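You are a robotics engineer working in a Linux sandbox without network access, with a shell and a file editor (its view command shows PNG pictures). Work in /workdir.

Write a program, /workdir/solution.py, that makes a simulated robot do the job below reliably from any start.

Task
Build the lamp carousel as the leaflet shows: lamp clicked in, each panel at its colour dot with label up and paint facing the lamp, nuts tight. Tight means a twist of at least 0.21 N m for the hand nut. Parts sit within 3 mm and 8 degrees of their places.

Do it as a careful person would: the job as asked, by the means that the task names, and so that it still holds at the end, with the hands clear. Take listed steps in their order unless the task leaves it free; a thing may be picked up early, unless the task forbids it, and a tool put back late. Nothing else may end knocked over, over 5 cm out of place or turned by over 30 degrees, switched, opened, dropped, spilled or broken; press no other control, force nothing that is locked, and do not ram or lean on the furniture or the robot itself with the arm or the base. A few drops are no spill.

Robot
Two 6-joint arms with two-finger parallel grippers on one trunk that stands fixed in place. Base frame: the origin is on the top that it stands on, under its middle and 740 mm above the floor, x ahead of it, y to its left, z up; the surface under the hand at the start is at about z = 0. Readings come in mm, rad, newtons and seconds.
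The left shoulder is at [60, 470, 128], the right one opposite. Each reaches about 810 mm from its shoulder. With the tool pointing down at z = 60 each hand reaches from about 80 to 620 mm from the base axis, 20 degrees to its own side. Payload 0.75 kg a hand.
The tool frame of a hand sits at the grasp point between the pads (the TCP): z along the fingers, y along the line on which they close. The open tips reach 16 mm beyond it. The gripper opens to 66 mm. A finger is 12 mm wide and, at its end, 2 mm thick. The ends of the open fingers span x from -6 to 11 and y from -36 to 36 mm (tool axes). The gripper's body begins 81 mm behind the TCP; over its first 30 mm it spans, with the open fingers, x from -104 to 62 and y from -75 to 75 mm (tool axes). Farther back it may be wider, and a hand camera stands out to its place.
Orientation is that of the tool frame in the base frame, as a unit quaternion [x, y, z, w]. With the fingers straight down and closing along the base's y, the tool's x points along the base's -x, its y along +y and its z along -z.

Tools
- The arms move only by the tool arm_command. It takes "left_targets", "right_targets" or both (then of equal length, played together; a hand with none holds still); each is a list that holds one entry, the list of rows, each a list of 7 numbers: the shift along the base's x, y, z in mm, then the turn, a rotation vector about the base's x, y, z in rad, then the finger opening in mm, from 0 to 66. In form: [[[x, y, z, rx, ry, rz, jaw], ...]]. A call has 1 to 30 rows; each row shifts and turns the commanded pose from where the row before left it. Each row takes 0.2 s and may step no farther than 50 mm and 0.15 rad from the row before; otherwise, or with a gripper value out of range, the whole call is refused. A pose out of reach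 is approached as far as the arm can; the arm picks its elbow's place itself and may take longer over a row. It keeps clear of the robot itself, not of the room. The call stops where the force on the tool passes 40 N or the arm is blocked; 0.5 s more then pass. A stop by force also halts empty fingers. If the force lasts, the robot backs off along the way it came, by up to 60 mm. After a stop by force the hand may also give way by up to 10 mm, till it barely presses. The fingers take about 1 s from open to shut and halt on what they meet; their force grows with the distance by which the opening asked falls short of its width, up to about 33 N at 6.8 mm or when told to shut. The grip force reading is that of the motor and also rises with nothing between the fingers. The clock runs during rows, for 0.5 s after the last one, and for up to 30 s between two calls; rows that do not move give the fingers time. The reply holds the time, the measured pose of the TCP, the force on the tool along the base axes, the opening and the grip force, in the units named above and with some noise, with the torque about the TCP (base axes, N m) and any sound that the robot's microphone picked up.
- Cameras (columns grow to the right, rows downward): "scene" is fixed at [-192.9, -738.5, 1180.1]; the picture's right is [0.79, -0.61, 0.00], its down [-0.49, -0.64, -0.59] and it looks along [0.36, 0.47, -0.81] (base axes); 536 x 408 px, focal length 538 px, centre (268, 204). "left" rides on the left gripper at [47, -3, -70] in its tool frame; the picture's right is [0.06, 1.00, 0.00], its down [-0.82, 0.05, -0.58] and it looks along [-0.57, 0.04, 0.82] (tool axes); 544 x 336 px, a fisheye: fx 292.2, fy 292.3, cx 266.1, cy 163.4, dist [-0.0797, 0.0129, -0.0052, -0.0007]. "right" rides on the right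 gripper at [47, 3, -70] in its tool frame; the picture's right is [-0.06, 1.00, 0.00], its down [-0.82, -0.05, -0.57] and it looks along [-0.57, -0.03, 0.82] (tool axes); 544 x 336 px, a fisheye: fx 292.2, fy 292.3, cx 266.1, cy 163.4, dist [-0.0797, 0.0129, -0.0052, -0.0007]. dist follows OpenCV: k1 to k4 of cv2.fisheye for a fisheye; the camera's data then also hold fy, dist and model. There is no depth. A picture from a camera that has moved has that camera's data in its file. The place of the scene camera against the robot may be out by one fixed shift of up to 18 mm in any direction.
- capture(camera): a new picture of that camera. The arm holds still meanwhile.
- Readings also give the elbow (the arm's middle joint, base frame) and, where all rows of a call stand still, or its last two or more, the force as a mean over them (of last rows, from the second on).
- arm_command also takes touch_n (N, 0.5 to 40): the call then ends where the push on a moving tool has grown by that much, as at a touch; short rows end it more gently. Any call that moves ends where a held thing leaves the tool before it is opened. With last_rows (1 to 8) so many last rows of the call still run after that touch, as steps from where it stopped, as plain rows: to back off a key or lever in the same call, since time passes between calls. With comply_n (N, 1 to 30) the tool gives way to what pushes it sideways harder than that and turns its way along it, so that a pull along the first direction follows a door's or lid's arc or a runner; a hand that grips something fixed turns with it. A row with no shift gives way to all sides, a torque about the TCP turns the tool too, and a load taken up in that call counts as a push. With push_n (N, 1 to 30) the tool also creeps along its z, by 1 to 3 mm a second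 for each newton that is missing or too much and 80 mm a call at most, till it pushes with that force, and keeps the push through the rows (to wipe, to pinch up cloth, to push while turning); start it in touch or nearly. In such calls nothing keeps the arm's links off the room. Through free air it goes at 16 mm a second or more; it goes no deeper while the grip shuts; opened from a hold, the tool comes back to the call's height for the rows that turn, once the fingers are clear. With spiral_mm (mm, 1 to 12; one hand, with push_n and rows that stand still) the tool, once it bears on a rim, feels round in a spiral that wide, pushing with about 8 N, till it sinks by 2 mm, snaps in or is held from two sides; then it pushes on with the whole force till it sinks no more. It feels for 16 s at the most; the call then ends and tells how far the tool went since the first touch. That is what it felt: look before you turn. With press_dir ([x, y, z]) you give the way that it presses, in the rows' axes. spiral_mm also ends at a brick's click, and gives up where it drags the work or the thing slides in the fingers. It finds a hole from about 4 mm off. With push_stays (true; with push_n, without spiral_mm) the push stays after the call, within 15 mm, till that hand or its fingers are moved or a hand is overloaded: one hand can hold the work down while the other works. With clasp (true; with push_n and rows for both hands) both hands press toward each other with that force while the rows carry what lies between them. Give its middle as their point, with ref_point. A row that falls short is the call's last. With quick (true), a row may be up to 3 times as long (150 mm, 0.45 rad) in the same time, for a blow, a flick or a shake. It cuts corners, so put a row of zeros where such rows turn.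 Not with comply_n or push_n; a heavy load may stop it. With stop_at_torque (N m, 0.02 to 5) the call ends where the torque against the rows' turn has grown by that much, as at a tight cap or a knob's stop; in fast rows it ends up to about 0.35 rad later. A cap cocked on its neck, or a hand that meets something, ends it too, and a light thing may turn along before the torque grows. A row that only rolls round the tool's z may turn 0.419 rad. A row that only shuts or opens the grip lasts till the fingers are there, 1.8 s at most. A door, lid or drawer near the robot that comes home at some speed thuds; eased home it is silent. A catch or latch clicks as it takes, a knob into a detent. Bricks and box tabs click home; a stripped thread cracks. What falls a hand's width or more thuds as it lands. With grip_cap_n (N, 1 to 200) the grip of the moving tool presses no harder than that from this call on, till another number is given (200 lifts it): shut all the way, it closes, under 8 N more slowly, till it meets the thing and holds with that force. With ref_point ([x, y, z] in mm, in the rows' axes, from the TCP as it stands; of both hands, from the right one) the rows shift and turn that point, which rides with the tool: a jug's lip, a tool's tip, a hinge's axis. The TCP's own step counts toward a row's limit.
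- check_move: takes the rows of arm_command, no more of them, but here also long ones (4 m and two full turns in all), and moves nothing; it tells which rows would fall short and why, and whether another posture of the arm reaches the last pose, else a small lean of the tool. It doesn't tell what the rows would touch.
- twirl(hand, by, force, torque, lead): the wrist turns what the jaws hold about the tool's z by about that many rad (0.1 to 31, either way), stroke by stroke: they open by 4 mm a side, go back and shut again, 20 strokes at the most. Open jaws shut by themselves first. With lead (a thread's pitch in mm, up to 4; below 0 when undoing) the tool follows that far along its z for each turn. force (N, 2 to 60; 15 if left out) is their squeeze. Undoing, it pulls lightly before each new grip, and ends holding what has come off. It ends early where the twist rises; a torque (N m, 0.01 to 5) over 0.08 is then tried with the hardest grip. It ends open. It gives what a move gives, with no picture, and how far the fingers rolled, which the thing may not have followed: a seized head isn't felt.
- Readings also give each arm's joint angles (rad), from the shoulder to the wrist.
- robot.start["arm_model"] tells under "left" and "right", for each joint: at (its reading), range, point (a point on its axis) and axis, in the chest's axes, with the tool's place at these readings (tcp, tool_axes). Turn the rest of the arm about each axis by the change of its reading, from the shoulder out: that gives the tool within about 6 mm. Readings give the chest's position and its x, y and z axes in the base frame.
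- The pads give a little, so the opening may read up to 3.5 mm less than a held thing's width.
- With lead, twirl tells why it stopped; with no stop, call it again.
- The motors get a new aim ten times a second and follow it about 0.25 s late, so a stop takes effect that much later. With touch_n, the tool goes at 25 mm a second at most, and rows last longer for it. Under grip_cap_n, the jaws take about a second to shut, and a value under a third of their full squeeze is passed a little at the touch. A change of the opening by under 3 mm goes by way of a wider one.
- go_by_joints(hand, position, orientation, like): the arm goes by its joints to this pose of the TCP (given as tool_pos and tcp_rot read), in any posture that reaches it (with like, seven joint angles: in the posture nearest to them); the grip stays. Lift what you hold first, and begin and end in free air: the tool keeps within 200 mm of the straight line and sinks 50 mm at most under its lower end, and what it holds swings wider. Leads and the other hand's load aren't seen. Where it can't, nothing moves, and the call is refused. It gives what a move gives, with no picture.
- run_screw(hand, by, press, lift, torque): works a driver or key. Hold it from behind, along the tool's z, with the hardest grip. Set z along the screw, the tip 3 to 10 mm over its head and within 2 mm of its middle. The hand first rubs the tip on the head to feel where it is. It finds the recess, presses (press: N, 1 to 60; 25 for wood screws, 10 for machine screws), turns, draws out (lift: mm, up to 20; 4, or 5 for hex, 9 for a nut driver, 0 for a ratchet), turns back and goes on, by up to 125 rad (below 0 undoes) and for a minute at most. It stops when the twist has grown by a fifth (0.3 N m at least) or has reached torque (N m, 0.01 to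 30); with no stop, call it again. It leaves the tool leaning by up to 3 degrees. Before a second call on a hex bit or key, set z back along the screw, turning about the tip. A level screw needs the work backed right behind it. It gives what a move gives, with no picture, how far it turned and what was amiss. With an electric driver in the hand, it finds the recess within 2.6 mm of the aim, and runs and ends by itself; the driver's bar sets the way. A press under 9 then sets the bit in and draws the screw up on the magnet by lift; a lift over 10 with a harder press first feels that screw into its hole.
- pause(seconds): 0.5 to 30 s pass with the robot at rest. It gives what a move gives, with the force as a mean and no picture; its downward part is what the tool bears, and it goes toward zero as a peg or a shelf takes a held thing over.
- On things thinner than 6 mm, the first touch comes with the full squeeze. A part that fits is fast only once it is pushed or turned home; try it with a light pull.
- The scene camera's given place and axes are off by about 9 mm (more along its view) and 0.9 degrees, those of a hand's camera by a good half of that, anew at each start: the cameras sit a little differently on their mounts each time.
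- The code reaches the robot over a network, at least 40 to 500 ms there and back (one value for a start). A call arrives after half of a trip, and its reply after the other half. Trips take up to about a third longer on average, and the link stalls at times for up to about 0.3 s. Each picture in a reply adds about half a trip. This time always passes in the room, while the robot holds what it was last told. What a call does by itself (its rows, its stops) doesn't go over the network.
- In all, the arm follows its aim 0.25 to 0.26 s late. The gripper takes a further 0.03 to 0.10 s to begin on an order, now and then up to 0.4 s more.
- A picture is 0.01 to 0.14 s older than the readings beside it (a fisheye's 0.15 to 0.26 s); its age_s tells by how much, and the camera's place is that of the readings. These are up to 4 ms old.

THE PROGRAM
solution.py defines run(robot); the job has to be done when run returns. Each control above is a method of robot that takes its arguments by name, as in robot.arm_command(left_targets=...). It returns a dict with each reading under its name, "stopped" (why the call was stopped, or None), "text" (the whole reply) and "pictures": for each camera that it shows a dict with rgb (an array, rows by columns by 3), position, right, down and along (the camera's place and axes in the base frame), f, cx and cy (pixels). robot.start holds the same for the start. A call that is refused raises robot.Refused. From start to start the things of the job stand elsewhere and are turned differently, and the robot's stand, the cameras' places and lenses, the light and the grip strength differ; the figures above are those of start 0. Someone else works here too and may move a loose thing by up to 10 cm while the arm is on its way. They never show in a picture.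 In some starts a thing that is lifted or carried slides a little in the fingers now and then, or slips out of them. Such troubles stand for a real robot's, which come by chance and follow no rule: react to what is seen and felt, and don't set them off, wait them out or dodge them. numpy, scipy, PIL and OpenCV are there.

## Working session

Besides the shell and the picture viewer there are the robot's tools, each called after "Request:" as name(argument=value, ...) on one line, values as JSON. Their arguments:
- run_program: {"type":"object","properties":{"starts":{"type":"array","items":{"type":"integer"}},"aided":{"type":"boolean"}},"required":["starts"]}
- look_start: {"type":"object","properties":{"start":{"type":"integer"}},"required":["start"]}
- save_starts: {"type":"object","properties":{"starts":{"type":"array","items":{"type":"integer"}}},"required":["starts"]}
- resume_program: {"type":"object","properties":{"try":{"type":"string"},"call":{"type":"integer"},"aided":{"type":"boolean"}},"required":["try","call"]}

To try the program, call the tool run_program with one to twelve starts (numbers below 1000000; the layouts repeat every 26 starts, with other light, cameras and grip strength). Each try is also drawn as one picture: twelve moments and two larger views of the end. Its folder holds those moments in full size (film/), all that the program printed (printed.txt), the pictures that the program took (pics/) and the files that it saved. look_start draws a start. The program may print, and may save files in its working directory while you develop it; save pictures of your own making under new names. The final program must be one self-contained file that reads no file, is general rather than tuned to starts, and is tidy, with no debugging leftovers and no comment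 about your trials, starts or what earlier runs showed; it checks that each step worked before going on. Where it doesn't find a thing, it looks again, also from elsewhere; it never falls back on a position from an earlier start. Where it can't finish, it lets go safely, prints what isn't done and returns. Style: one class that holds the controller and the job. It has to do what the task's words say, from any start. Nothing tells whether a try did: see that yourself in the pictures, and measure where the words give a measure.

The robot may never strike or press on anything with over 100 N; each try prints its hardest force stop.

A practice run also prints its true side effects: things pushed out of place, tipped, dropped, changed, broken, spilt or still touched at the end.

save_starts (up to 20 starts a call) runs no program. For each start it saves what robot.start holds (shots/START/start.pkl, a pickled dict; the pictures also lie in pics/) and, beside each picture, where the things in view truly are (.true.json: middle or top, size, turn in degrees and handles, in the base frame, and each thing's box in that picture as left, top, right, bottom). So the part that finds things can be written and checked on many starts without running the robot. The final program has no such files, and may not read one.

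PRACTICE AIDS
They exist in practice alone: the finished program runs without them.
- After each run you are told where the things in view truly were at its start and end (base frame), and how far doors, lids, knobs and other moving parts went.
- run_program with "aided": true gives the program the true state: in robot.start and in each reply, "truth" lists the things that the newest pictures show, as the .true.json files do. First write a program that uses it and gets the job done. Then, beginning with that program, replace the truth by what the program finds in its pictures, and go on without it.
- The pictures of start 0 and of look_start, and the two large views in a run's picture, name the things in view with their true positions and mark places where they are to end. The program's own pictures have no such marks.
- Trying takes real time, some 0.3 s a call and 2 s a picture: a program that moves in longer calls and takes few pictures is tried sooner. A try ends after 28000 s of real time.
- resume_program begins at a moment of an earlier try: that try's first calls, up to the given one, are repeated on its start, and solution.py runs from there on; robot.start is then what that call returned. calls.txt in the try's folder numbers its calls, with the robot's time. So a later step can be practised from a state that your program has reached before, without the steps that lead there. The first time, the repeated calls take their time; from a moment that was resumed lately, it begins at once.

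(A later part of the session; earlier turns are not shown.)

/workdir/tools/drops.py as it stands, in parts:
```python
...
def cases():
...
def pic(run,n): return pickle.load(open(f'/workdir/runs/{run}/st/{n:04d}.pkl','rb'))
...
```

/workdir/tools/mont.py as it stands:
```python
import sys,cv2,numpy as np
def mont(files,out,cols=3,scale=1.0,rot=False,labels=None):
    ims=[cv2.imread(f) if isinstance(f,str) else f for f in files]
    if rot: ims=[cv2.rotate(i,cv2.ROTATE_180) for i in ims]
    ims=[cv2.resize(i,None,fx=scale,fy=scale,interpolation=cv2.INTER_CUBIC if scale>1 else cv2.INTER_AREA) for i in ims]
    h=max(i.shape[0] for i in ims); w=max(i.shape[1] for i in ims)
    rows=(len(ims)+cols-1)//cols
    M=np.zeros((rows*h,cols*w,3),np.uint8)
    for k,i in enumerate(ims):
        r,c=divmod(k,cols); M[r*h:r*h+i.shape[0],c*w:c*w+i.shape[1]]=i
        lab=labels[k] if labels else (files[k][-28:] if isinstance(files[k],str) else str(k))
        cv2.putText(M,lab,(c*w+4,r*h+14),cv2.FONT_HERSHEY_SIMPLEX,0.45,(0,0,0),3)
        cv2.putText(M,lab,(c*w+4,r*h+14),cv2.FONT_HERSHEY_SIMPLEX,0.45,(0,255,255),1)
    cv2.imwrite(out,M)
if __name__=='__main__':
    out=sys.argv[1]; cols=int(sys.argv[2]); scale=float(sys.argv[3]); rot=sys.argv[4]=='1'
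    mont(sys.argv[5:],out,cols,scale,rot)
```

```bash
cd /workdir; cat src/x_dev.py tmp/common.py tmp/j.py tmp/mk.sh tools/build.py; cat tmp/fall.py
```

```text
# ================= dev harness
import pickle, time, os, traceback, copy
cv2.setNumThreads(1)
np.set_printoptions(precision=2, suppress=True, linewidth=220)


class Tap:
    def __init__(s, robot):
        s.r = robot; s.start = robot.start; s.Refused = getattr(robot, 'Refused', KeyError); s.n = 0; s.log = []; s.truth = {}; s.events = []; s.t = 0; s.fr = []

    def __getattr__(s, name):
        if name.startswith('_'): raise AttributeError(name)
        def call(**k):
            r = getattr(s.r, name)(**k); s.n += 1; s.t = r.get('time_s', s.t)
            if r.get('heard') or r.get('stopped'): s.events.append((s.n, r.get('heard'), r.get('stopped')))
            s.log.append((s.n, name, k, {a: b for a, b in r.items() if a != 'pictures'}))
            if 'truth' in r and name == 'capture': s.truth = r['truth']
            return r
        return call


def overlay(shot, marks, sc=2):
    im = cv2.resize(shot.lens['rgb'][:, :, ::-1], None, fx=sc, fy=sc, interpolation=cv2.INTER_CUBIC).copy()
    for name, uv, fits in marks:
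        for p, f in zip(uv, fits):
            cv2.circle(im, tuple(np.round(((p + 0.5) * sc - 0.5) * 16).astype(int)), 14, (0, 255, 0) if f > .5 else (255, 0, 255), -1, cv2.LINE_AA, 4)
    return cv2.rotate(im, cv2.ROTATE_180)


class Dev(Builder):
    quiet = False; files = True

    def __init__(s, robot):
        s.out = open('dev.txt', 'a') if s.files else None; s.shot = None
        Builder.__init__(s, robot if isinstance(robot, Tap) else Tap(robot))

    def note(s, *a):
        while getattr(s.robot, 'events', None): s.note('EVENT', s.robot.events.pop(0))
        t = f'[{s.robot.n} {s.robot.t:.0f}s cpu{time.process_time():.0f}] ' + ' '.join(str(x) for x in a)
        if s.out: s.out.write(t + '\n'); s.out.flush()
        elif not s.quiet: print(t)

    def state(s):
        return {k: v for k, v in s.__dict__.items() if k not in ('robot', 'out', 'shot')}

    def flush_shot(s):
        if s.shot is not None and s.files:
            os.makedirs('ov', exist_ok=True); cv2.imwrite(f'ov/{s.shot.n:04d}.jpg', overlay(s.shot, s.shot.marks), [1, 88])
        s.shot = None

    def prepare(s, arm, picture):
        s.flush_shot()
        if s.files:
            os.makedirs('st', exist_ok=True); pickle.dump((s.state(), arm.name, picture), open(f'st/{s.robot.n:04d}.pkl', 'wb'))
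        shot = Builder.prepare(s, arm, picture); s.mark(shot); return shot

    def mark(s, shot):
        if not hasattr(shot, 'marks'): shot.marks = []; shot.n = s.robot.n; s.shot = shot

    def match(s, shot, thing, *a, **k):
        s.mark(shot); fr = s.relative(thing, shot.arm.camera); sg = np.sqrt(np.diag(s.doubt(thing, shot.arm.camera)))
        f = Builder.match(s, shot, thing, *a, **k)
        if f is not None:
            shot.marks.append((thing.name, project(shot.lens, apply(fr @ from_twist(f.twist), f.edges[:, :3])), f.fits))
            if thing.kind != 'hand' or f.share < 0.8:
                s.note(f'  {shot.arm.name[0]} sees {thing.name} n{len(f.edges)} sh{f.share:.2f} sur{f.surprise:.1f}', f.twist[:3].round(1), (f.twist[3:] / DEG).round(1), 'sg', sg[:3].round(1), (sg[3:] / DEG).round(1))
        else: s.note(f'  {shot.arm.name[0]} no view of {thing.name}')
        return f

    def travel(s, arm, tool, **k):
        r = Builder.travel(s, arm, tool, **k)
        e = to_twist(inverse(tool) @ s.frame(arm))
        s.note('travel', arm.name[0], tool[:3, 3].round(), 'q', arm.joints, 'miss', e[:3].round(1), (e[3:] / DEG).round(1), '' if r else 'NO WAY'); return r

    def slide(s, arm, way, point=(0, 0, 0), *a, **k):
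        p = apply(s.frame(arm), point); Builder.slide(s, arm, way, point, *a, **k)
        s.note('slide', arm.name[0], way.round(1), 'miss', (apply(s.frame(arm), point) - p - way).round(1))

    def learn_lag(s, arm, joints, aims, turned, free):
        s.robot.fr.append((s.robot.n, arm.name, joints, aims, arm.joints, free, arm.in_step, arm.held.kind if arm.held else None, arm.lag.copy()))
        Builder.learn_lag(s, arm, joints, aims, turned, free)

    def set_jaw(s, arm, *a, **k):
        Builder.set_jaw(s, arm, *a, **k); s.note('jaw', arm.name[0], arm.jaw, '->', arm.opening, s.reply[arm.name + '_gripper_force'])

    def save(s, tag):
        pickle.dump((s.state(), s.robot.n), open(f'ck_{tag}.pkl', 'wb')); s.note('CHECKPOINT', tag)

    @classmethod
    def resume(c, robot, path):
        s = c.__new__(c); s.out = open('dev.txt', 'a'); s.shot = None; s.robot = Tap(robot)
        st, s.robot.n = pickle.load(open('/workdir/runs/' + path, 'rb')); s.__dict__.update(st); return s

    def real(s, thing):
        names = {'lamp': 'xenon lamp', 'narrow tube': 'narrow filter tube', 'wide tube': 'wide filter tube', 'lid': 'filter lid', 'spacer': 'spacer tube', 'ring': 'top ring', 'nut': 'hand nut', 'base': 'carousel base'}
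        name = names.get(thing.kind) or thing.name.replace('panel', 'exposure panel')
        tr = s.robot.truth; tr = tr['things'] if isinstance(tr, dict) and tr else tr
        s.note('TRUE', thing.name, [(t['centre'], t['yaw'], t['tilt']) for t in tr if t['name'] == name], 'est', s.frame(thing)[:3, 3].round(1))

    def finish(s):
        s.flush_shot(); pickle.dump(s.robot.log, open('log.pkl', 'wb')); pickle.dump(s.robot.fr, open('fr.pkl', 'wb'))

    def from_truth(s, truth):
        tr = {}
        for t in (truth['things'] if isinstance(truth, dict) else truth): tr.setdefault(t['name'], []).append(t)
        at = lambda t, a=0, z=0: shift(t['centre'][0], t['centre'][1], z) @ spin(2, (t['yaw'] + a) * DEG)
        flat = lambda d, a: (d, d, 0.02, 1e-4, 1e-4, a * DEG)
        s.base = s.add('base', at(tr['carousel base'][0], 90), flat(2, 1))
        P = np.array([tr[c + ' exposure panel'][0]['centre'] for c in ('yellow', 'blue', 'purple', 'orange') if c + ' exposure panel' in tr])
        t = tr['red exposure panel'][0]; s.panel_rack = s.add('panel rack', at(t, 90) @ shift(-38, 0, 0), flat(3, 1))
        s.panels = {c: s.add('panel', sl, (0.7, 0.8, 0.1, 0.01, 0.03, 0.015), s.panel_rack, c + ' panel') for c, sl in zip(('yellow', 'green', 'blue', 'purple', 'red', 'orange'), RACK_SLOTS)}
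        s.lamp_rack = s.add('lamp rack', at(tr['xenon lamp'][0], 90) @ shift(0, -78, 0), flat(2, 1))
        s.lamp = s.add('lamp', RACK_PEGS[0], (0.5, 0.5, 0.1, 0.015, 0.015, 1e-4), s.lamp_rack)
        s.spacers = [s.add('spacer', p, (0.5, 0.5, 0.1, 0.01, 0.01, 1e-4), s.lamp_rack) for p in RACK_PEGS[1:]]
        s.narrow = s.add('narrow tube', at(tr['narrow filter tube'][0]), flat(2, 0.01))
        s.wide = s.add('wide tube', at(tr['wide filter tube'][0]), flat(2, 0.01))
        s.lid = s.add('lid', at(tr['filter lid'][0]), flat(2, 0.01))
        s.ring = s.add('ring', at(tr['top ring'][0], 90, 14), flat(2, 1))
        s.nuts = [s.add('nut', at(t), flat(2, 0.01)) for t in tr.get('hand nut', [])]
        s.walls = ROOM_WALLS
        for t in s.things: t.seat = seat_on(t.parent, t.local, {'lamp': 14, 'spacer': 30, 'panel': 16}.get(t.kind, 0))

def layout_of(robot):
    import json, glob
    tr = robot.start['truth']; tr = tr['things'] if isinstance(tr, dict) else tr
    B = [t for t in tr if t['name'] == 'carousel base'][0]['centre'][:2]; R = [t for t in tr if t['name'] == 'top ring'][0]['centre'][:2]
    return int(np.argmin(length(np.array(LAYOUTS) - (B + R))))


def dev_run(robot, job, cls=None):
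    b = (cls or Dev)(robot); pickle.dump(robot.start, open('start.pkl', 'wb'))
    try: job(b)
    except Exception as e:
        b.note(traceback.format_exc()); print('FAILED', repr(e))
    print('left to do', b.to_do, 'calls', b.robot.n, 'cpu', round(time.process_time()))
    b.finish()
LAYOUTS = [[191.0, -5.0, 323.0, 326.0], [290.0, -11.0, 465.0, 264.0], [249.0, -23.0, 416.0, 347.0], [270.0, -21.0, 427.0, 294.0], [284.0, -12.0, 486.0, 298.0], [267.0, -5.0, 436.0, 313.0], [237.0, 39.0, 415.0, 366.0], [210.0, -27.0, 404.0, 282.0], [261.0, -25.0, 485.0, 308.0], [254.0, -12.0, 448.0, 298.0], [285.0, 0.0, 435.0, 285.0], [215.0, 34.0, 418.0, 351.0], [285.0, 0.0, 505.0, 280.0], [284.0, 42.0, 425.0, 336.0], [287.0, -61.0, 439.0, 222.0], [346.0, -65.0, 496.0, 228.0], [322.0, -15.0, 469.0, 299.0], [304.0, -8.0, 478.0, 291.0], [281.0, -7.0, 477.0, 280.0], [268.0, -12.0, 438.0, 272.0], [322.0, -19.0, 494.0, 295.0], [285.0, 0.0, 451.0, 279.0], [263.0, -20.0, 467.0, 277.0], [249.0, -20.0, 447.0, 316.0], [285.0, -100.0, 470.0, 220.0], [308.0, 32.0, 428.0, 341.0]]

class Dropper(Dev):
    cap = 330; to_drop = (); armed = None
    def take(s, thing, move):
        Dev.take(s, thing, move)
        if any(t is thing for t in s.to_drop): s.to_drop = [t for t in s.to_drop if t is not thing]; s.armed = int(s.dice.choice([2, 3, 4, 5, 6, 8, 11, 14]))
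    def send(s, arm, commands, *a, **k):
        if s.armed and arm.held:
            n, s.armed = s.armed, None
            Dev.send(s, arm, commands[:n], *a, **k)
            s.note('DROP', arm.held.name, 'rows', n, 'from', s.frame(arm.held)[:3, 3].round())
            s.set_jaw(arm, min(66, arm.hold.width + 12)); s.robot.pause(seconds=1); s.set_jaw(arm, 0); s.lose(arm)
            raise RuntimeError('dropped on purpose')
        Dev.send(s, arm, commands, *a, **k)
    def regroup(s, thing):
        if s.robot.n > s.cap + 70: raise LookupError('out of calls')
        Dev.regroup(s, thing)
    def screw_down(s, nut, move):
        s.set_jaw(move.arm, 38); s.slide(move.arm, -35 * s.frame(move.arm)[:3, 2], PINCH)

def drops(b):
    L = layout_of(b.robot); b.dice = np.random.default_rng(int(abs(b.robot.start['left_tool_pos'][0] * 1000 + b.robot.start['right_tool_pos'][1] * 77)))
    b.survey()
    slots = {c + " panel": seat_on(b.base, slot, 16) for c, slot in SLOTS.items()}
    seats = {"lamp": seat_on(b.base, shift(0, 0, PLATE), 14), "narrow tube": seat_on(b.base, shift(0, 0, PLATE), 126, 14), "wide tube": seat_on(b.base, shift(0, 0, PLATE), 126, 8), "lid": seat_on(b.base, shift(0, 0, 123), 19), **slots}
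    order = [STEPS[4:10], STEPS[:4], ['blue panel', 'nut', 'yellow panel', 'nut'], ['nut', 'spacer', 'nut', 'spacer']][L % 4]
    b.to_do = list(order); rods = list(RODS); used = []
    try:
        for name in order:
            if b.robot.n > b.cap - 70: break
            if name in seats:
                thing, seat = b.named(name)[0], seats[name]; stops = [slots[e] for e in STEPS[4:10] if name in slots and e != name and not any(u.name == e for u in used)]
            else:
                opts = [(t, k, seat_on(b.base, r @ shift(0, 0, 150), 3, lean=7 * DEG) if name == 'nut' else seat_on(b.base, r @ shift(0, 0, PLATE), 137)) for k, r in enumerate(rods) for t in b.named(name) if not any(t is u for u in used)]
                thing, k, seat = max(opts, key=lambda o: b.plan(o[0], o[2]).merit); rods.pop(k); stops = []
            b.to_drop = [thing]; used.append(thing); b.fit(thing, seat, stops); b.to_do.remove(name); b.note('DONE', name); print('done', name, b.robot.n)
    finally:
        b.armed = None; b.withdraw()

def run(robot):
    dev_run(robot, drops, Dropper)
cd /workdir; cat tmp/common.py tmp/j.py > tmp/job.py; python3 tools/build.py tmp/job.py; python3 -c "import ast;ast.parse(open('solution.py').read())"; date
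import sys,glob
# usage: build.py [devjob.py] -> solution.py ; also tmp/sol.py for import
src=''.join(open(f).read() for f in sorted(glob.glob('/workdir/src/[a-m]_*.py')))
open('/workdir/tools/sol.py','w').write(src+open('/workdir/src/x_dev.py').read())
if len(sys.argv)>1 and sys.argv[1]!='lib':
    src='import os\nos.environ["OMP_NUM_THREADS"]=os.environ["OPENBLAS_NUM_THREADS"]="1"\n'+src+open('/workdir/src/x_dev.py').read()+open(sys.argv[1]).read()
if sys.argv[1:]!=['lib']: open('/workdir/solution.py','w').write(src)
import sys; sys.path.insert(0,'/workdir/tools')
from drops import *
from dry import Mock, Dry
def shots_of(b,c,which):
    shots=[]
    for n in which:
        st,name,pc=pic(c.run,n); arm=b.arms[name]
        s=develop(pc,mat_colour(pc['rgb'],arm.mat)); s.arm=arm; s.joints=[a.joints for a in st['arms'].values()]; s.free&=~b.finger_mask(s,st['arms'][name].opening); s.marks=[]; s.n=n; shots.append(s)
    return shots
class H(Dev):
    def views_of(s,thing,point,count,near,far): return list(s.far if count==4 else s.near)
    def real(s,t): pass
    def note(s,*a):
        if a[0] in('ends by edges','face'): s.story.append(' '.join(str(x) for x in a))
        if LOUD: Dev.note(s,*a)
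class M(Dry):
    def shut_on(s,arm,thing,force): s.robot.r.width=arm.hold.width-0.5; Dev.shut_on(s,arm,thing,force); s.robot.r.keep[arm.name]=s.robot.r.width
    def tell_ends(s,*a): return True
    def note(s,*a):
        if a[0]=='HANDOVER': s.story.append(f'H({a[1]},{a[2]},{a[3]})')
        if a[0]=='===': s.story.append(f'{a[2][0].upper()}{a[7]}({a[4]:.2f}) z{a[8][2]:.0f}')
        if LOUD: Dev.note(s,*a)
class Mk(Mock):
    def reply(s):
        for k,w in s.keep.items():
            if s.last.get(k)==0: s.w[k]=w
        return Mock.reply(s)
    def arm_command(s,**kw):
        for k in SHOULDER:
            if k+'_targets' in kw:
                s.last[k]=kw[k+'_targets'][0][-1][6]
                if s.last[k]: s.keep.pop(k,None)
        return Mock.arm_command(s,**kw)
LOUD='v' in sys.argv; Dev.quiet=not LOUD
known={}
for c in cases():
    if not re.search(sys.argv[1],c.name+c.run+':'+str(c.n0)): continue
    b,_=load(c.run,c.near[-1]); b.__class__=H; b.misfits=[]; b.fell_at=None; b.unseen=0; b.story=[]
    for a in b.arms.values(): a.hold=None
    for t in b.things:
        if hasattr(t,'seat'): t.seat.slack=0
    b.far,b.near=shots_of(b,c,c.far),shots_of(b,c,c.near); t=b.things[c.index]; t0=time.process_time()
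    for (r,i),f in known.items():
        if r==c.run: b.things[i].local=f
    b.assume(t,t.seat.parent,t.seat.local,(1,1,1,.01,.01,.01))
    ok=b.hunt(list(b.near),t,c.at)
    f=b.frame(t); ce=apply(f,MIDDLE[t.kind]*Z); tr=min(c.truth,key=lambda x:length(ce-x['centre'])) if c.truth else dict(centre=[0,0,0],tilt=0)
    msg=f"{c.run[9:]}:{c.n0} {c.name} {time.process_time()-t0:.0f}s {ok} d{length(ce-tr['centre']):.0f} z{ce[2]:.0f} t{tilt(f)/DEG:.0f}/{tr['tilt']} xz{f[2,0]:.1f} gate{t.seat.gates[0]}"
    if 'e' in sys.argv: msg+=' '+' '.join(b.story)
    if ok and 'm' in sys.argv:
        t0=time.process_time(); f0=t.local; sv=t.seat
        b.__class__=M; b.story=[]; st={}
        m=Mk({k+x:v for k,a in b.arms.items() for x,v in (('_tool_pos',a.command[:3,3]),('_tcp_rot',Rotation.from_matrix(a.command[:3,:3]).as_quat()))}); m.bad=[]; m.keep={}; m.last={}; b.robot=Tap(m); b.loud=LOUD
        slots={k+' panel':seat_on(b.base,s,16) for k,s in SLOTS.items()}
        seat=slots.get(t.name) or {'lamp':seat_on(b.base,shift(0,0,16),14),'narrow tube':seat_on(b.base,shift(0,0,16),126,14),'wide tube':seat_on(b.base,shift(0,0,16),126,8),'lid':seat_on(b.base,shift(0,0,123),19),'spacer':seat_on(b.base,RODS[0]@shift(0,0,16),137),'ring':seat_on(b.base,shift(0,0,138),15),'nut':seat_on(b.base,RODS[0]@shift(0,0,150),3,lean=7*DEG)}[t.kind]
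        stops=[s for s in slots.values() if s is not seat][:3] if t.kind=='panel' else b.free_spots(t) if t.kind in STANDS_ALONE else []
        try:
            b.fetch(t,seat,stops); b.story.append('final' if b.move.seat is seat else 'stop'); b.put(b.move.arm,b.move.seat)
        except (RuntimeError,LookupError) as e: b.story.append('!! '+str(e))
        msg+=f" | {time.process_time()-t0:.0f}s calls {b.robot.n} "+' '.join(b.story)+f' BAD {len(m.bad)}'
        f=f0 if t.seat.slack else f
    if length(ce-tr['centre'])<20: known.setdefault((c.run,c.index),f)
    print(msg,flush=True)
```

```bash
cd /workdir; cp -r src bak/src_7; for s in 104 108 110 112 116; do echo "--- $s"; grep -E "DROP|FALLEN|===|HANDOVER|MISHAP|face |ends by|DONE" runs/024_start$s/dev.txt | cut -c1-210; done
```

```text
--- 104
[26 78s cpu25] === blue panel left merit 0.979 lean 0 final [  0. -10. 108.]
[37 92s cpu26] DROP blue panel rows 3 from [ 50. 180.  62.]
[40 95s cpu26] MISHAP dropped on purpose
[76 222s cpu69] face blue panel [0. 0. 0. 0.]
[76 222s cpu70] FALLEN blue panel [  5.8 146.3  14.9] z axis [-0.81 -0.54 -0.22] x axis [-0.18 -0.12  0.98] low 0.9 gate (np.int64(30),)
[76 222s cpu71] === blue panel left merit 0.975 lean 105 rescue [ 0.  0. 60.]
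[92 261s cpu74] face blue panel [ 0.76 -0.85  0.    0.  ]
[92 261s cpu74] ends by edges [1.33 0.63] gaps [30. 30.]
[96 277s cpu76] HANDOVER 1.501 1.857 usual giver [-0.26 -0.81 -0.53] taker [ 0.59  0.5  -0.63]
[125 326s cpu81] DONE blue panel
[125 326s cpu81] === yellow panel left merit 0.965 lean 0 final [  0.  10. 108.]
[137 351s cpu84] DROP yellow panel rows 11 from [ -4. 249. 163.]
[140 354s cpu84] MISHAP dropped on purpose
[179 502s cpu125] face yellow panel [0. 0. 0. 0.]
[179 502s cpu125] FALLEN yellow panel [-64.3 210.9   6.4] z axis [0.83 0.55 0.07] x axis [-0.06 -0.04  1.  ] low 1.9 gate (np.int64(30),)
[179 502s cpu126] === yellow panel left merit 0.752 lean 90 rescue [ 0.  0. 60.]
[192 533s cpu129] face yellow panel [-0.25  0.25  0.    0.  ]
[197 543s cpu130] face yellow panel [ 1. -1.  0.  0.]
[197 543s cpu130] ends by edges [1.33 0.91] gaps [30. 30.]
[201 558s cpu132] HANDOVER 2.679 3.131 usual giver [-0.45 -0.68 -0.58] taker [ 0.54  0.32 -0.78]
[231 603s cpu137] DONE yellow panel
[231 603s cpu137] === red panel left merit 0.303 lean 32 final [  0. -10. 108.]
[244 629s cpu140] DROP red panel rows 11 from [ 95. 104. 122.]
[247 632s cpu140] MISHAP dropped on purpose
[284 758s cpu180] face red panel [ 1. -1.  0.  0.]
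[284 758s cpu180] ends by edges [2.46 0.61] gaps [-1.4  -0.78]
[284 758s cpu180] FALLEN red panel [196.8 152.2   8.7] z axis [ 0.78  0.62 -0.09] x axis [ 0.01 -0.16 -0.99] low -0.7 gate (np.int64(30),)
[284 758s cpu181] === red panel left merit 0.464 lean 90 rescue [ 4.19  0.72 60.  ]
[299 793s cpu183] face red panel [ 0.5 -0.5  0.   0. ]
[299 793s cpu183] ends by edges [1.22 0.14] gaps [30. 30.]
[302 803s cpu185] HANDOVER 2.924 3.105 usual giver [-0.06 -0.73 -0.69] taker [-0.24  0.69 -0.68]
[338 854s cpu192] DONE red panel
--- 108
[22 57s cpu25] === blue panel left merit 0.986 lean 0 final [  0. -10. 108.]
[33 95s cpu26] DROP blue panel rows 3 from [228. 171.  59.]
[36 100s cpu26] MISHAP dropped on purpose
[70 223s cpu72] face blue panel [ 0.53 -0.7   0.    0.  ]
[70 223s cpu73] ends by edges [1.6  0.75] gaps [-0.1   1.28]
[70 223s cpu73] FALLEN blue panel [230.3 111.2  46.1] z axis [ 0.06 -0.99 -0.09] x axis [1.   0.06 0.  ] low 17.1 gate (np.int64(30),)
[70 223s cpu75] === blue panel right merit 0.802 lean 75 rescue [ 0. 13. 60.]
[83 253s cpu76] face blue panel [ 0.98 -0.99  0.    0.  ]
[83 253s cpu76] ends by edges [1.39 1.27] gaps [30. 30.]
[86 262s cpu78] HANDOVER 2.816 2.451 usual giver [-0.22  0.48 -0.85] taker [ 0.71  0.13 -0.7 ]
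[120 328s cpu83] DONE blue panel
[120 328s cpu83] === yellow panel left merit 0.881 lean 16 final [  0. -10. 108.]
[133 356s cpu88] DROP yellow panel rows 5 from [219. 294. 106.]
[136 360s cpu88] MISHAP dropped on purpose
[171 483s cpu125] face yellow panel [0. 0. 0. 0.]
[171 483s cpu125] FALLEN yellow panel [213.1 290.6  66.1] z axis [-0.03  0.01  1.  ] x axis [1.   0.06 0.02] low 6.1 gate (np.int64(30),)
[171 483s cpu125] === yellow panel left merit 0.885 lean 16 final [  0. -10. 108.]
[185 511s cpu128] face yellow panel [ 0.75 -0.75  0.    0.  ]
[185 511s cpu128] ends by edges [0.91 0.27] gaps [30. 30.]
[201 539s cpu132] DONE yellow panel
[201 539s cpu132] === red panel left merit 0.405 lean 0 relay [  0. -10. 108.]
[214 566s cpu135] DROP red panel rows 4 from [299. 237.  91.]
[217 570s cpu135] MISHAP dropped on purpose
[253 693s cpu174] face red panel [0. 0. 0. 0.]
[253 693s cpu174] FALLEN red panel [301.1 173.8  68.7] z axis [-0.04  0.    1.  ] x axis [-1.   -0.07 -0.04] low 8.8 gate (np.int64(130),)
[253 693s cpu175] === red panel left merit 0.245 lean 45 rescue [ 2.96  0.51 56.99]
[256 707s cpu175] MISHAP the red panel isn't where it was
[274 758s cpu183] === red panel left merit 0.223 lean 0 rescue [-0.    0.   78.75]
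[291 798s cpu185] face red panel [0. 0. 0. 0.]
[296 809s cpu186] face red panel [0. 0. 0. 0.]
[302 827s cpu186] face red panel [ 0.  0.  0. -0.]
[308 844s cpu187] face red panel [0. 0. 0. 0.]
[308 844s cpu187] MISHAP the paint of the red panel doesn't show
[328 904s cpu195] HANDOVER 0.003 0.004 free giver [ 0.47 -0.43 -0.77] taker [-0.16  0.61 -0.78]
[340 930s cpu198] HANDOVER 1.143 0.437 usual giver [-0.02  0.13 -0.99] taker [ 0.67 -0.06 -0.74]
[376 994s cpu207] === red panel right merit 0.656 lean 10 final [  0.   0. 108.]
[424 1080s cpu213] DONE red panel
--- 110
[26 76s cpu24] === blue panel left merit 0.84 lean 0 final [  0. -10. 108.]
[38 94s cpu25] DROP blue panel rows 8 from [109. 169.  41.]
[41 98s cpu25] MISHAP dropped on purpose
[78 227s cpu69] face blue panel [0. 0. 0. 0.]
[78 227s cpu69] FALLEN blue panel [123.3 104.5  20.2] z axis [-0.63  0.73 -0.29] x axis [-0.26  0.15  0.95] low 1.0 gate (np.int64(30),)
[78 227s cpu71] === blue panel left merit 0.871 lean 90 rescue [ 0.  0. 60.]
[92 261s cpu74] face blue panel [-0.77  0.74  0.    0.  ]
[92 261s cpu74] ends by edges [0.74 0.75] gaps [30. 30.]
[95 272s cpu76] HANDOVER 1.8 2.126 usual giver [ 0.14 -0.82 -0.56] taker [ 0.85  0.4  -0.35]
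[153 364s cpu88] MISHAP the blue panel hasn't stayed in place
[188 495s cpu134] face blue panel [ 0.81 -0.81  0.    0.  ]
[188 495s cpu135] ends by edges [2.12 0.11] gaps [0.93 0.5 ]
[188 495s cpu135] FALLEN blue panel [156.7  53.4  34.4] z axis [0.93 0.36 0.  ] x axis [-0.23  0.61 -0.76] low 17.6 gate (np.int64(30),)
[188 495s cpu137] === blue panel left merit 0.141 lean 105 rescue [ 0. 13. 60.]
[201 528s cpu140] face blue panel [0. 0. 0. 0.]
[206 538s cpu141] face blue panel [ 0.92 -0.94  0.    0.  ]
[206 538s cpu141] ends by edges [1.15 0.66] gaps [30. 30.]
[210 555s cpu143] HANDOVER 2.766 3.157 usual giver [-0.37 -0.56 -0.74] taker [ 0.52  0.21 -0.83]
[243 610s cpu148] DONE blue panel
[243 610s cpu151] === nut right merit 0.535 lean 0 final [-0.87 -0.5  11.  ]
[257 640s cpu155] DROP nut rows 2 from [  22. -142.   27.]
[260 644s cpu155] MISHAP dropped on purpose
[296 769s cpu192] ends by edges [0.81 0.65] gaps [-0.42  4.49]
[296 769s cpu193] FALLEN nut [  21.8 -140.5   11. ] z axis [-0.02  0.01  1.  ] x axis [0.84 0.54 0.01] low 0.2 gate (np.int64(30),)
[296 769s cpu193] === nut right merit 0.979 lean 0 final [-0.97 -0.26 11.  ]
[321 815s cpu198] DONE nut
--- 112
[22 51s cpu26] === blue panel left merit 0.833 lean 0 final [  0. -10. 108.]
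[36 91s cpu28] DROP blue panel rows 3 from [216. 195.  59.]
[39 95s cpu28] MISHAP dropped on purpose
[74 222s cpu71] face blue panel [0. 0. 0. 0.]
[74 222s cpu71] FALLEN blue panel [175.1 130.    2.1] z axis [ 0.52  0.86 -0.  ] x axis [ 0. -0.  1.] low 0.7 gate (np.int64(30),)
[74 222s cpu73] === blue panel left merit 0.393 lean 90 rescue [ 0.  0. 60.]
[88 254s cpu75] face blue panel [-0.23  0.23  0.    0.  ]
[93 265s cpu75] face blue panel [ 0.72 -0.77  0.    0.  ]
[93 265s cpu75] ends by edges [0.21 0.61] gaps [30. 30.]
[96 275s cpu78] HANDOVER 2.735 2.872 usual giver [ 0.05 -0.84 -0.54] taker [ 0.05  0.55 -0.83]
[102 284s cpu78] MISHAP the fingers missed the blue panel
    b.to_drop = [thing]; used.append(thing); b.fit(thing, seat, stops); b.to_do.remove(name); b.note('DONE', name); print('done', name, b.robot.n)
--- 116
[22 56s cpu23] === blue panel left merit 0.984 lean 0 final [  0. -10. 108.]
[32 92s cpu25] DROP blue panel rows 5 from [185. 189. 151.]
[35 96s cpu25] MISHAP dropped on purpose
[71 234s cpu72] face blue panel [ 0.91 -0.91  0.    0.  ]
[71 234s cpu73] ends by edges [0.54 1.61] gaps [-6.06 -2.09]
[71 234s cpu73] FALLEN blue panel [222.8 183.8  57.6] z axis [ 0.59 -0.08  0.81] x axis [ 0.8  -0.11 -0.59] low 9.1 gate (np.int64(40),)
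[71 234s cpu74] === blue panel left merit 0.097 lean 45 rescue [ 2.96  0.51 79.99]
[87 275s cpu76] face blue panel [0. 0. 0. 0.]
[92 286s cpu77] face blue panel [ 0.9  -0.93  0.    0.  ]
[92 286s cpu77] ends by edges [0.9  0.75] gaps [30. 30.]
[95 299s cpu79] HANDOVER 0.003 0.004 free giver [ 0.03 -0.71 -0.7 ] taker [-0.26  0.63 -0.73]
[108 324s cpu82] HANDOVER 2.805 3.402 usual giver [ 0.25  0.49 -0.83] taker [ 0.34 -0.7  -0.62]
[140 380s cpu86] DONE blue panel
[140 380s cpu86] === yellow panel left merit 0.858 lean 16 final [  0. -10. 108.]
[152 401s cpu88] DROP yellow panel rows 5 from [199. 323.  73.]
[155 406s cpu88] MISHAP dropped on purpose
[190 531s cpu132] face yellow panel [0. 0. 0. 0.]
[190 531s cpu133] FALLEN yellow panel [197.  312.3  69.9] z axis [-0.03 -0.13  0.99] x axis [ 0.99 -0.15  0.01] low 8.6 gate (np.int64(70),)
[190 531s cpu133] === yellow panel left merit 0.877 lean 16 final [  0.   0. 108.]
[202 555s cpu135] face yellow panel [ 1. -1.  0.  0.]
[202 555s cpu135] ends by edges [0.98 0.65] gaps [30. 30.]
[219 579s cpu138] DONE yellow panel
[219 579s cpu138] === red panel left merit 0.475 lean 0 relay [  0.  10. 108.]
[233 610s cpu141] DROP red panel rows 2 from [266. 249.  61.]
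[236 614s cpu141] MISHAP dropped on purpose
[273 750s cpu180] face red panel [0. 0. 0. 0.]
[273 750s cpu180] FALLEN red panel [262.6 247.6  68.3] z axis [-0.01  0.06  1.  ] x axis [ 0.99 -0.16  0.02] low 7.3 gate (np.int64(30),)
[273 750s cpu180] === red panel left merit 0.474 lean 0 relay [  0.  10. 108.]
[287 785s cpu182] face red panel [ 1. -1.  0.  0.]
[287 785s cpu182] ends by edges [0.87 0.21] gaps [30. 30.]
[314 867s cpu196] === red panel right merit 0.79 lean 0 final [  0. -10. 108.]
[343 919s cpu201] DONE red panel
```

```bash
cd /workdir; for s in 106 107 111 114; do echo "--- $s"; grep -E "DROP|FALLEN|TRUE nut|===|MISHAP|\] fit |confirm nut|DONE" runs/024_start$s/dev.txt | cut -c1-190 | head -60; done; cat tools/drops.py; cat tools/st.py
```

```text
--- 106
[22 57s cpu21] confirm nut YY..YY.Y
[22 57s cpu22] confirm nut ..Y.YY.Y
[22 57s cpu23] confirm nut .Y.Y.Y.Y
[24 81s cpu24] === blue panel left merit 0.99 lean 0 final [  0. -10. 108.]
[35 101s cpu25] DROP blue panel rows 8 from [220.  89.  57.]
[38 106s cpu25] MISHAP dropped on purpose
[58 158s cpu31] confirm nut YY..YY.Y
[58 158s cpu31] confirm nut ..Y.YY.Y
[58 158s cpu31] confirm nut .Y...Y.Y
[66 189s cpu62] fit 0.35 [141. 207.  70.] 2
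[66 189s cpu64] fit 0.79 [152. 153.  18.] 106
[73 235s cpu67] FALLEN blue panel [151.2 153.2  18.3] z axis [ 0.25 -0.93 -0.28] x axis [ 0.08 -0.27  0.96] low 0.1 gate (np.int64(30),)
[73 235s cpu69] === blue panel right merit 0.491 lean 75 rescue [-4.05  0.69 58.9 ]
[121 353s cpu78] DONE blue panel
[121 353s cpu81] === nut right merit 0.542 lean 0 final [-0.87 -0.5  11.  ]
[131 380s cpu83] DROP nut rows 8 from [ 309. -281.   88.]
[134 385s cpu83] MISHAP dropped on purpose
[155 437s cpu88] confirm nut YY..YY.Y
[155 437s cpu89] confirm nut .Y...Y.Y
[164 471s cpu116] confirm nut nnnn..n.nn.n
[164 471s cpu117] fit 0.04 [ 291. -354.   10.] 0
[164 471s cpu117] confirm nut YYnY..Y.YY.Y
[164 471s cpu118] fit 0.67 [ 312. -280.   11.] 43
[164 471s cpu119] confirm nut YYnY..Y.YY.Y
[171 519s cpu122] confirm nut Ynn
[198 595s cpu163] confirm nut nnnnnnnn..n.nn.n.nn...nn
[198 595s cpu164] fit 0.04 [ 291. -354.   10.] 0
[198 595s cpu166] confirm nut YYnnYnnY..Y.nY.Y.YY.YY.Y
[198 595s cpu167] fit 0.62 [ 312. -279.   12.] 166
[198 595s cpu168] confirm nut YYnnYnnY..Y.YY.Y.YY.YY.Y
[206 650s cpu171] confirm nut nnn
[232 717s cpu231] confirm nut nnnnnnnnnnnn..n.nn.n.nn...nn.n..nnn.
[232 717s cpu233] fit 0.04 [ 291. -354.   10.] 0
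[232 717s cpu234] confirm nut YYnnYYnnYYnY..Y.YY.Y.YY.YY.Y.Y..YnYY
[232 717s cpu236] fit 0.66 [ 312. -279.   11.] 140
[232 717s cpu238] confirm nut YYnnYYnnYYnY..Y.YY.Y.YY.YY.Y.Y..YnYY
[238 765s cpu241] confirm nut Ynn
    b.to_drop = [thing]; used.append(thing); b.fit(thing, seat, stops); b.to_do.remove(name); b.note('DONE', name); print('done', name, b.robot.n)
--- 107
[22 55s cpu22] confirm nut ....YY.Y
[22 55s cpu23] confirm nut YY.YYYYY
[22 55s cpu24] confirm nut .Y.YYY.Y
[24 79s cpu28] === nut right merit 0.542 lean 0 final [-0.26 -0.97 11.  ]
[36 103s cpu29] DROP nut rows 3 from [ 105. -131.   36.]
[39 108s cpu29] MISHAP dropped on purpose
[59 158s cpu35] confirm nut ....YY..
[59 158s cpu35] confirm nut Y...YY.Y
[68 192s cpu62] confirm nut YYYYYY.YYYYY
[68 192s cpu63] fit 0.89 [ 105. -130.   11.] 1
[68 192s cpu64] confirm nut YYYYYY.YYYYY
[68 192s cpu64] fit 0.89 [ 105. -130.   11.] 3
[68 192s cpu65] confirm nut YYYYYY.YYYYY
[75 239s cpu69] confirm nut YYY
[75 239s cpu69] confirm nut YYY
[75 239s cpu69] FALLEN nut [ 104.9 -130.6   11.4] z axis [-0.02  0.02  1.  ] x axis [-0.93  0.36 -0.02] low 1.4 gate (np.int64(30),)
[75 239s cpu69] TRUE nut [([103.0, -131.0, 8.0], 23.0, 0)] est [ 105.1 -130.8    0.9]
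[75 239s cpu70] === nut right merit 1.0 lean 0 final [-0.26  0.97 11.  ]
[101 293s cpu75] DONE nut
[101 293s cpu77] === spacer right merit 0.697 lean 16 final [  0.  -0. 106.]
[111 317s cpu78] DROP spacer rows 5 from [ 391. -283.  141.]
[114 321s cpu78] MISHAP dropped on purpose
[134 371s cpu84] confirm nut ....YY..
[134 371s cpu85] confirm nut YY.YYY.Y
[143 402s cpu107] fit 0.82 [ 388. -285.   67.] 0
[143 402s cpu108] fit 0.82 [ 388. -285.   67.] 180
[150 442s cpu113] FALLEN spacer [ 388.3 -284.4   66.1] z axis [ 0. -0.  1.] x axis [ 0.78 -0.63 -0.  ] low 5.1 gate (np.int64(40),)
[150 442s cpu113] === spacer right merit 0.696 lean 16 final [  0.   0. 106.]
[183 502s cpu119] DONE spacer
[183 502s cpu124] === nut right merit 0.119 lean 0 relay [-0. -1. 11.]
[186 517s cpu125] MISHAP the nut isn't where it was
[205 567s cpu130] confirm nut ....YY..
[205 567s cpu131] confirm nut nn.n.n.n
[205 567s cpu132] confirm nut .Y.Y.Y.Y
[205 567s cpu135] === nut right merit 0.127 lean 0 relay [ 0.71 -0.71 11.  ]
[214 593s cpu137] DROP nut rows 11 from [  99. -115.  226.]
[217 597s cpu137] MISHAP dropped on purpose
[237 647s cpu142] confirm nut ....YY..
[246 675s cpu165] confirm nut n.nn.n.n....
[246 675s cpu165] fit 0.0 [  56. -295.   10.] 0
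[246 675s cpu166] confirm nut nnYnY..Yn.Yn
[246 675s cpu167] fit 0.48 [216. -79.  23.] 168
[246 675s cpu167] confirm nut nnYnY..nn.nn
[246 675s cpu168] fit 0.46 [189. -36.  23.] 170
[246 675s cpu168] confirm nut nnnnY..Yn.nn
[272 769s cpu208] confirm nut ..n.n.nn.n.n.....nn.....
[272 769s cpu209] fit 0.0 [  56. -295.   10.] 0
[272 769s cpu210] confirm nut nnYnnYnnY..Yn.nn.nY.nnn.
[272 769s cpu212] fit 0.44 [220. -78.  25.] 120
[272 769s cpu213] confirm nut nnnnnn.nY..nn.nYYnn.nnn.
[272 769s cpu214] fit 0.46 [190. -30.  21.] 167
[297 880s cpu288] confirm nut ..nn..n.n.nn.n.n.....nn.......n..nn
[297 880s cpu290] fit 0.0 [  56. -295.   10.] 0
[297 880s cpu292] confirm nut nnnnnnYnnnnnY..Yn.nn.nY.nYn.nYYnnnn
[297 880s cpu294] fit 0.49 [217. -80.  23.] 53
[297 880s cpu296] confirm nut nnnYYYnnnn.Y..............n.Y...Y.n
[297 880s cpu298] fit 0.46 [195. -30.  18.] 38
[297 880s cpu300] confirm nut nYnY.YnY.nYnY..YY.nn.nn.nYY.nYYnnnn
[303 927s cpu305] confirm nut nnY
    b.to_drop = [thing]; used.append(thing); b.fit(thing, seat, stops); b.to_do.remove(name); b.note('DONE', name); print('done', name, b.robot.n)
--- 111
[22 52s cpu23] confirm nut ..Y.YY.Y
[22 52s cpu24] confirm nut Y.Y.YY.Y
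[22 52s cpu25] confirm nut YY.YYY.Y
[24 78s cpu29] === nut right merit 0.541 lean 0 final [-0.26 -0.97 11.  ]
[36 102s cpu31] DROP nut rows 11 from [ 178. -133.  151.]
[39 106s cpu31] MISHAP dropped on purpose
[59 152s cpu37] confirm nut ..Y.YY.Y
[59 152s cpu38] confirm nut ..Y.YY.Y
[68 185s cpu66] confirm nut nnnnnn..nn.n
[68 185s cpu66] fit 0.05 [ 101. -215.   10.] 0
[68 185s cpu67] confirm nut nnYnn..YYYn.
[68 185s cpu68] fit 0.44 [157. -87.  24.] 112
[68 185s cpu69] confirm nut nnnnY...n.Yn
[68 185s cpu69] fit 0.39 [180. -98.  27.] 21
[68 185s cpu70] confirm nut nnYYY.Y.Y..Y
[68 185s cpu71] fit 0.46 [ 250. -100.   22.] 25
[96 291s cpu120] confirm nut nnnnnnnnnn..nn.n.nn..n..
[96 291s cpu122] fit 0.04 [ 101. -215.   10.] 0
[96 291s cpu123] confirm nut nnnYnnY.Y...Y.nYYY..Y.n.
[96 291s cpu124] fit 0.48 [ 234. -106.   22.] 165
[96 291s cpu125] confirm nut nnnYnnYnY..YYYnnYYn.nYn.
[96 291s cpu127] fit 0.45 [155. -87.  22.] 168
[96 291s cpu128] confirm nut nnnnnnY.Y.....nnYY..Y.n.
[102 336s cpu130] confirm nut Y..
[102 336s cpu131] confirm nut Ynn
[102 336s cpu131] FALLEN nut [ 233.1 -104.2   20.5] z axis [-0.2   0.24 -0.95] x axis [ 0.89 -0.37 -0.28] low 11.8 gate (np.int64(30),)
[102 336s cpu131] TRUE nut [([293.0, -255.0, 8.0], -115.0, 0)] est [ 235.2 -106.7   30.4]
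[102 336s cpu134] === nut left merit 0.0 lean 0 final [-1.  0. 11.]
[102 336s cpu134] MISHAP no grip brings the nut to its place
[120 387s cpu140] confirm nut ..Y.YY.Y
[120 387s cpu141] confirm nut ..Y.YY.Y
[120 387s cpu141] confirm nut Y...n.n.
[128 416s cpu165] confirm nut nnnnY.....nY
[128 416s cpu165] fit 0.45 [ 231. -106.   20.] 147
[128 416s cpu166] confirm nut nnnnY.n.Y.nn
[128 416s cpu167] fit 0.45 [259. -90.  24.] 172
[146 480s cpu170] confirm nut nnnnY...n.n.YYY.n.n.
[154 507s cpu222] confirm nut Ynn.nYnnY.....nnYYY...Y.
[154 507s cpu223] fit 0.5 [ 233. -105.   20.] 145
[154 507s cpu224] confirm nut nnnnYYY...............n.
[154 507s cpu225] fit 0.36 [260. -89.  17.] 9
[154 507s cpu226] confirm nut nnnYnnn.n...n.nnYnY.Y.n.
[154 507s cpu227] fit 0.48 [ 232. -104.   22.] 41
[154 507s cpu228] confirm nut Ynn.nYYnY...n.nnY.Y.n...
[161 565s cpu235] confirm nut nYn
[161 565s cpu236] confirm nut YY...YY.Y......YY.Y.Y.n.
[169 596s cpu241] confirm nut .Yn
[169 596s cpu242] confirm nut .Yn
[169 596s cpu242] FALLEN nut [ 235.  -105.2   20. ] z axis [ 0.42 -0.76  0.49] x axis [0.85 0.52 0.08] low 6.3 gate (np.int64(40),)
[169 596s cpu242] TRUE nut [([293.0, -255.0, 8.0], -115.0, 0)] est [230.6 -97.2  14.8]
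[169 596s cpu245] === nut left merit 0.0 lean 0 final [-1.  0. 11.]
[169 596s cpu245] MISHAP no grip brings the nut to its place
[187 646s cpu250] confirm nut ..Y.YY.Y
[187 646s cpu251] confirm nut ..Y.YY.Y
[187 646s cpu251] confirm nut Y......Y
[187 646s cpu254] === nut left merit 0.0 lean 0 final [-1.  0. 11.]
[187 646s cpu254] MISHAP no grip brings the nut to its place
[205 698s cpu260] confirm nut ..Y.YY.Y
[205 698s cpu261] confirm nut ..Y.YY.Y
[205 698s cpu261] confirm nut Y.....YY
--- 114
[22 54s cpu21] confirm nut Y.Y.YYYY
[22 54s cpu22] confirm nut YY.YYY.Y
[22 54s cpu23] confirm nut YY.....Y
[26 81s cpu25] === blue panel left merit 0.992 lean 0 final [  0. -10. 108.]
[37 101s cpu26] DROP blue panel rows 14 from [320.  63.  45.]
[40 105s cpu26] MISHAP dropped on purpose
[60 155s cpu33] confirm nut Y.Y.YYYY
[60 155s cpu34] confirm nut YY.YYY.Y
[60 155s cpu34] confirm nut .Y.....Y
[69 190s cpu64] fit 0.32 [164. 201.  68.] 1
[69 190s cpu66] fit 0.75 [317.  60.  75.] 3
[69 190s cpu68] fit 0.75 [317.  60.  75.] 4
[76 243s cpu74] FALLEN blue panel [316.9  60.1  75.8] z axis [-0.03 -0.06  1.  ] x axis [0.5  0.86 0.07] low 15.8 gate (np.int64(30),)
[76 243s cpu74] === blue panel left merit 0.982 lean 0 final [  0. -10. 108.]
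[110 296s cpu79] DONE blue panel
[110 296s cpu83] === nut right merit 0.541 lean 0 final [-0. -1. 11.]
[126 330s cpu85] DROP nut rows 4 from [  73. -216.   55.]
[129 335s cpu85] MISHAP dropped on purpose
[150 386s cpu91] confirm nut Y.Y.YYYY
[150 386s cpu92] confirm nut YY.YYY.Y
[159 415s cpu113] confirm nut nnnn.n.....n
[159 415s cpu114] fit 0.05 [  44. -288.   10.] 0
[159 415s cpu115] confirm nut YYnYYY.YYY.Y
[159 415s cpu115] fit 0.71 [  73. -216.   10.] 150
[159 415s cpu116] confirm nut YYnYYY.YYY.Y
[166 456s cpu119] confirm nut Ynn
[192 527s cpu170] confirm nut nnnnnnnn.n.....n.nn.....
[192 527s cpu171] fit 0.03 [  44. -288.   10.] 0
[192 527s cpu173] confirm nut YYYnYYnYYY.YYY.Y.YY..Y..
[192 527s cpu174] fit 0.71 [  73. -217.    9.] 141
[192 527s cpu176] confirm nut YYYnYYnYYY.YYY.Y.YY..Y..
[199 575s cpu178] confirm nut nYY
[199 575s cpu179] confirm nut YYY
[199 575s cpu179] FALLEN nut [  74.1 -216.    11.1] z axis [ 0.02 -0.01  1.  ] x axis [ 0.05 -1.   -0.01] low 0.5 gate (np.int64(30),)
[199 575s cpu179] TRUE nut [([257.0, -155.0, 8.0], -57.0, 0)] est [  73.8 -215.9    0.6]
[199 575s cpu180] === nut right merit 0.995 lean 0 final [ 0.97  0.26 11.  ]
[225 626s cpu184] DONE nut
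[225 626s cpu184] === yellow panel left merit 0.912 lean 16 final [  0. -10. 108.]
[237 648s cpu186] DROP yellow panel rows 5 from [114. 312.  70.]
[240 652s cpu186] MISHAP dropped on purpose
[261 701s cpu192] confirm nut Y.Y.YYYY
[261 701s cpu192] confirm nut YY.YYY.Y
[270 735s cpu219] fit 0.72 [113. 311.  68.] 5
[270 735s cpu220] fit 0.76 [111. 310.  68.] 4
[270 735s cpu221] fit 0.74 [111. 310.  62.] 176
[270 735s cpu222] fit 0.58 [195. 304. 100.] 90
[278 789s cpu227] FALLEN yellow panel [111.  309.7  67.6] z axis [-0.07 -0.03  1.  ] x axis [0.93 0.36 0.07] low 7.8 gate (np.int64(30),)
[278 789s cpu227] === yellow panel left merit 0.906 lean 16 final [  0. -10. 108.]
[312 852s cpu232] DONE yellow panel
import sys; sys.path.insert(0,'/workdir/tools')
from st import *
import glob,re
Dev.quiet=True
def cases():
    out=[]
    for s in (78,79,81,85,89,95,103):
        run=f'022_start{s}'; ns=sorted(int(f[-8:-4]) for f in glob.glob(f'/workdir/runs/{run}/st/*.pkl')); c=None
        for l in open(f'/workdir/runs/{run}/dev.txt'):
            m=re.match(r'\[(\d+) \S+ \S+\] (DROP|LANDED|DONE) (.*)',l)
            if not m: continue
            n=int(m[1])
            if m[2]=='DROP':
                g=re.match(r'(.*) (\d+) rows (\d+) from \[(.*)\]',m[3]); c=Record(run=run,name=g[1],index=int(g[2]),at=np.array(g[4].split(),float),n0=n)
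            elif m[2]=='LANDED': c.truth=eval(m[3][m[3].index('['):]); c.far=[x for x in ns if c.n0<x<=n]; c.n1=n
            else: c.near=[x for x in ns if c.n1<x<=n]; out.append(c)
    return out
def pic(run,n): return pickle.load(open(f'/workdir/runs/{run}/st/{n:04d}.pkl','rb'))
def around(run,n,p,half=70,sc=2):
    st,name,pc=pic(run,n); b=Dev.__new__(Dev); b.__dict__.update(st)
    u,v=np.clip(project(pc,apply(inverse(b.frame(b.arms[name].camera)),p)),half,(544-half,336-half)).astype(int)
    return cv2.rotate(cv2.resize(pc['rgb'][v-half:v+half,u-half:u+half,::-1],None,fx=sc,fy=sc,interpolation=cv2.INTER_CUBIC),cv2.ROTATE_180)
if __name__=='__main__':
    C=[c for c in cases() if re.search(sys.argv[1],c.name) and c.truth and c.truth[0]['tilt']>10][int(sys.argv[2]):int(sys.argv[3])]
    ims=[];lab=[]
    for c in C:
        t=c.truth[0]
        for n in (c.far[0],c.near[0],c.near[-1]):
            ims.append(around(c.run,n,np.array(t['centre']),*( (65,2) if n==c.far[0] else (110,1.18)))); lab.append(f"{c.run[9:]}:{n} {c.name[:6]} t{t['tilt']} z{t['centre'][2]:.0f}")
    mont(ims,'/workdir/tmp/m.png',6,labels=lab)
import os; os.environ['OMP_NUM_THREADS']='1'
from rect import *
from mont import mont
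Dev.files=False
def load(run,n,see=()):
    st,name,pic=pickle.load(open(f'/workdir/runs/{run}/st/{n:04d}.pkl','rb'))
    b=Dev.__new__(Dev); b.__dict__.update(st); b.out=None; b.shot=None; b.robot=Record(n=n,t=0)
    s=b.prepare(b.arms[name],pic)
    for t in see: b.see(s,eval('b.'+t))
    return b,s
def log(run): return pickle.load(open(f'/workdir/runs/{run}/log.pkl','rb'))
```

```bash
cd /workdir; ls runs/024_start111 runs/024_start111/ov | head -60 | tr '\n' ' '; grep -i nut runs/024_start111/printed.txt | head; python3 tools/mont.py tmp/m.png 3 0.5 0 runs/024_start111/ov/00{42,44,46,48,53,55,57,61,63,65,68}.jpg 2>&1 | tail -1; python3 - <<'E'
import sys; sys.path.insert(0,'/workdir/tools')
from drops import *
for c in cases():
    if c.name in('nut','lid'): print(c.run,c.n0,c.name,c.at,[(t['centre'],t['tilt']) for t in c.truth])
E
```

```text
runs/024_start111: calls.txt dev.txt film film.png fr.pkl log.pkl ov pics printed.txt solution.py st start.pkl  runs/024_start111/ov: 0000.jpg 0006.jpg 0008.jpg 0010.jpg 0012.jpg 0015.jpg 0017.jpg 0019.jpg 0021.jpg 0024.jpg 0027.jpg 0029.jpg 0035.jpg 0042.jpg 0044.jpg 0046.jpg 0048.jpg 0052.jpg 0054.jpg 0056.jpg 0058.jpg 0061.jpg 0064.jpg 0066.jpg 0068.jpg 0070.jpg 0072.jpg 0074.jpg 0076.jpg 0079.jpg 0081.jpg 0083.jpg 0085.jpg 0088.jpg 0091.jpg 0093.jpg 0096.jpg 0098.jpg 0100.jpg 0102.jpg 0104.jpg 0106.jpg 0108.jpg 0110.jpg 0113.jpg Trying again: no grip brings the nut to its place.
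Trying again: no grip brings the nut to its place.
Trying again: no grip brings the nut to its place.
Trying again: no grip brings the nut to its place.
Trying again: no grip brings the nut to its place.
Trying again: no grip brings the nut to its place.
Trying again: no grip brings the nut to its place.
Trying again: no grip brings the nut to its place.
Trying again: no grip brings the nut to its place.
FAILED RuntimeError('gave up on the nut')

022_start78 205 lid [ 170. -246.   26.] [([154.0, -261.0, 9.0], 0)]
022_start79 197 lid [ 442. -396.   87.] [([386.0, -362.0, 13.0], 168)]
022_start81 193 lid [ 248. -406.   57.] [([246.0, -409.0, 9.0], 0)]
022_start85 247 lid [ 454. -345.   82.] [([468.0, -337.0, 9.0], 0)]
022_start89 246 lid [ 287. -385.  159.] [([284.0, -382.0, 9.0], 0)]
022_start95 219 lid [170.  -3. 190.] [([134.0, 24.0, 9.0], 180)]
022_start103 217 lid [ 385. -128.   97.] [([390.0, -127.0, 9.0], 0)]
```

```bash
cd /workdir; cat tools/mont.py; python3 - <<'E'
import sys; sys.path.insert(0,'/workdir/tools')
from drops import *
ims=[];lab=[]
for n in (52,54,56,58,61,64,66,68,44):
    st,name,pc=pic('024_start111',n); ims.append(cv2.rotate(pc['rgb'][:,:,::-1],cv2.ROTATE_180)); lab.append(f'{n} {name}')
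mont(ims,'/workdir/tmp/m.png',3,labels=lab)
E
```

```text
import sys,cv2,numpy as np
def mont(files,out,cols=3,scale=1.0,rot=False,labels=None):
    ims=[cv2.imread(f) if isinstance(f,str) else f for f in files]
    if rot: ims=[cv2.rotate(i,cv2.ROTATE_180) for i in ims]
    ims=[cv2.resize(i,None,fx=scale,fy=scale,interpolation=cv2.INTER_CUBIC if scale>1 else cv2.INTER_AREA) for i in ims]
    h=max(i.shape[0] for i in ims); w=max(i.shape[1] for i in ims)
    rows=(len(ims)+cols-1)//cols
    M=np.zeros((rows*h,cols*w,3),np.uint8)
    for k,i in enumerate(ims):
        r,c=divmod(k,cols); M[r*h:r*h+i.shape[0],c*w:c*w+i.shape[1]]=i
        lab=labels[k] if labels else (files[k][-28:] if isinstance(files[k],str) else str(k))
        cv2.putText(M,lab,(c*w+4,r*h+14),cv2.FONT_HERSHEY_SIMPLEX,0.45,(0,0,0),3)
        cv2.putText(M,lab,(c*w+4,r*h+14),cv2.FONT_HERSHEY_SIMPLEX,0.45,(0,255,255),1)
    cv2.imwrite(out,M)
if __name__=='__main__':
    out=sys.argv[1]; cols=int(sys.argv[2]); scale=float(sys.argv[3]); rot=sys.argv[4]=='1'
    mont(sys.argv[5:],out,cols,scale,rot)
```

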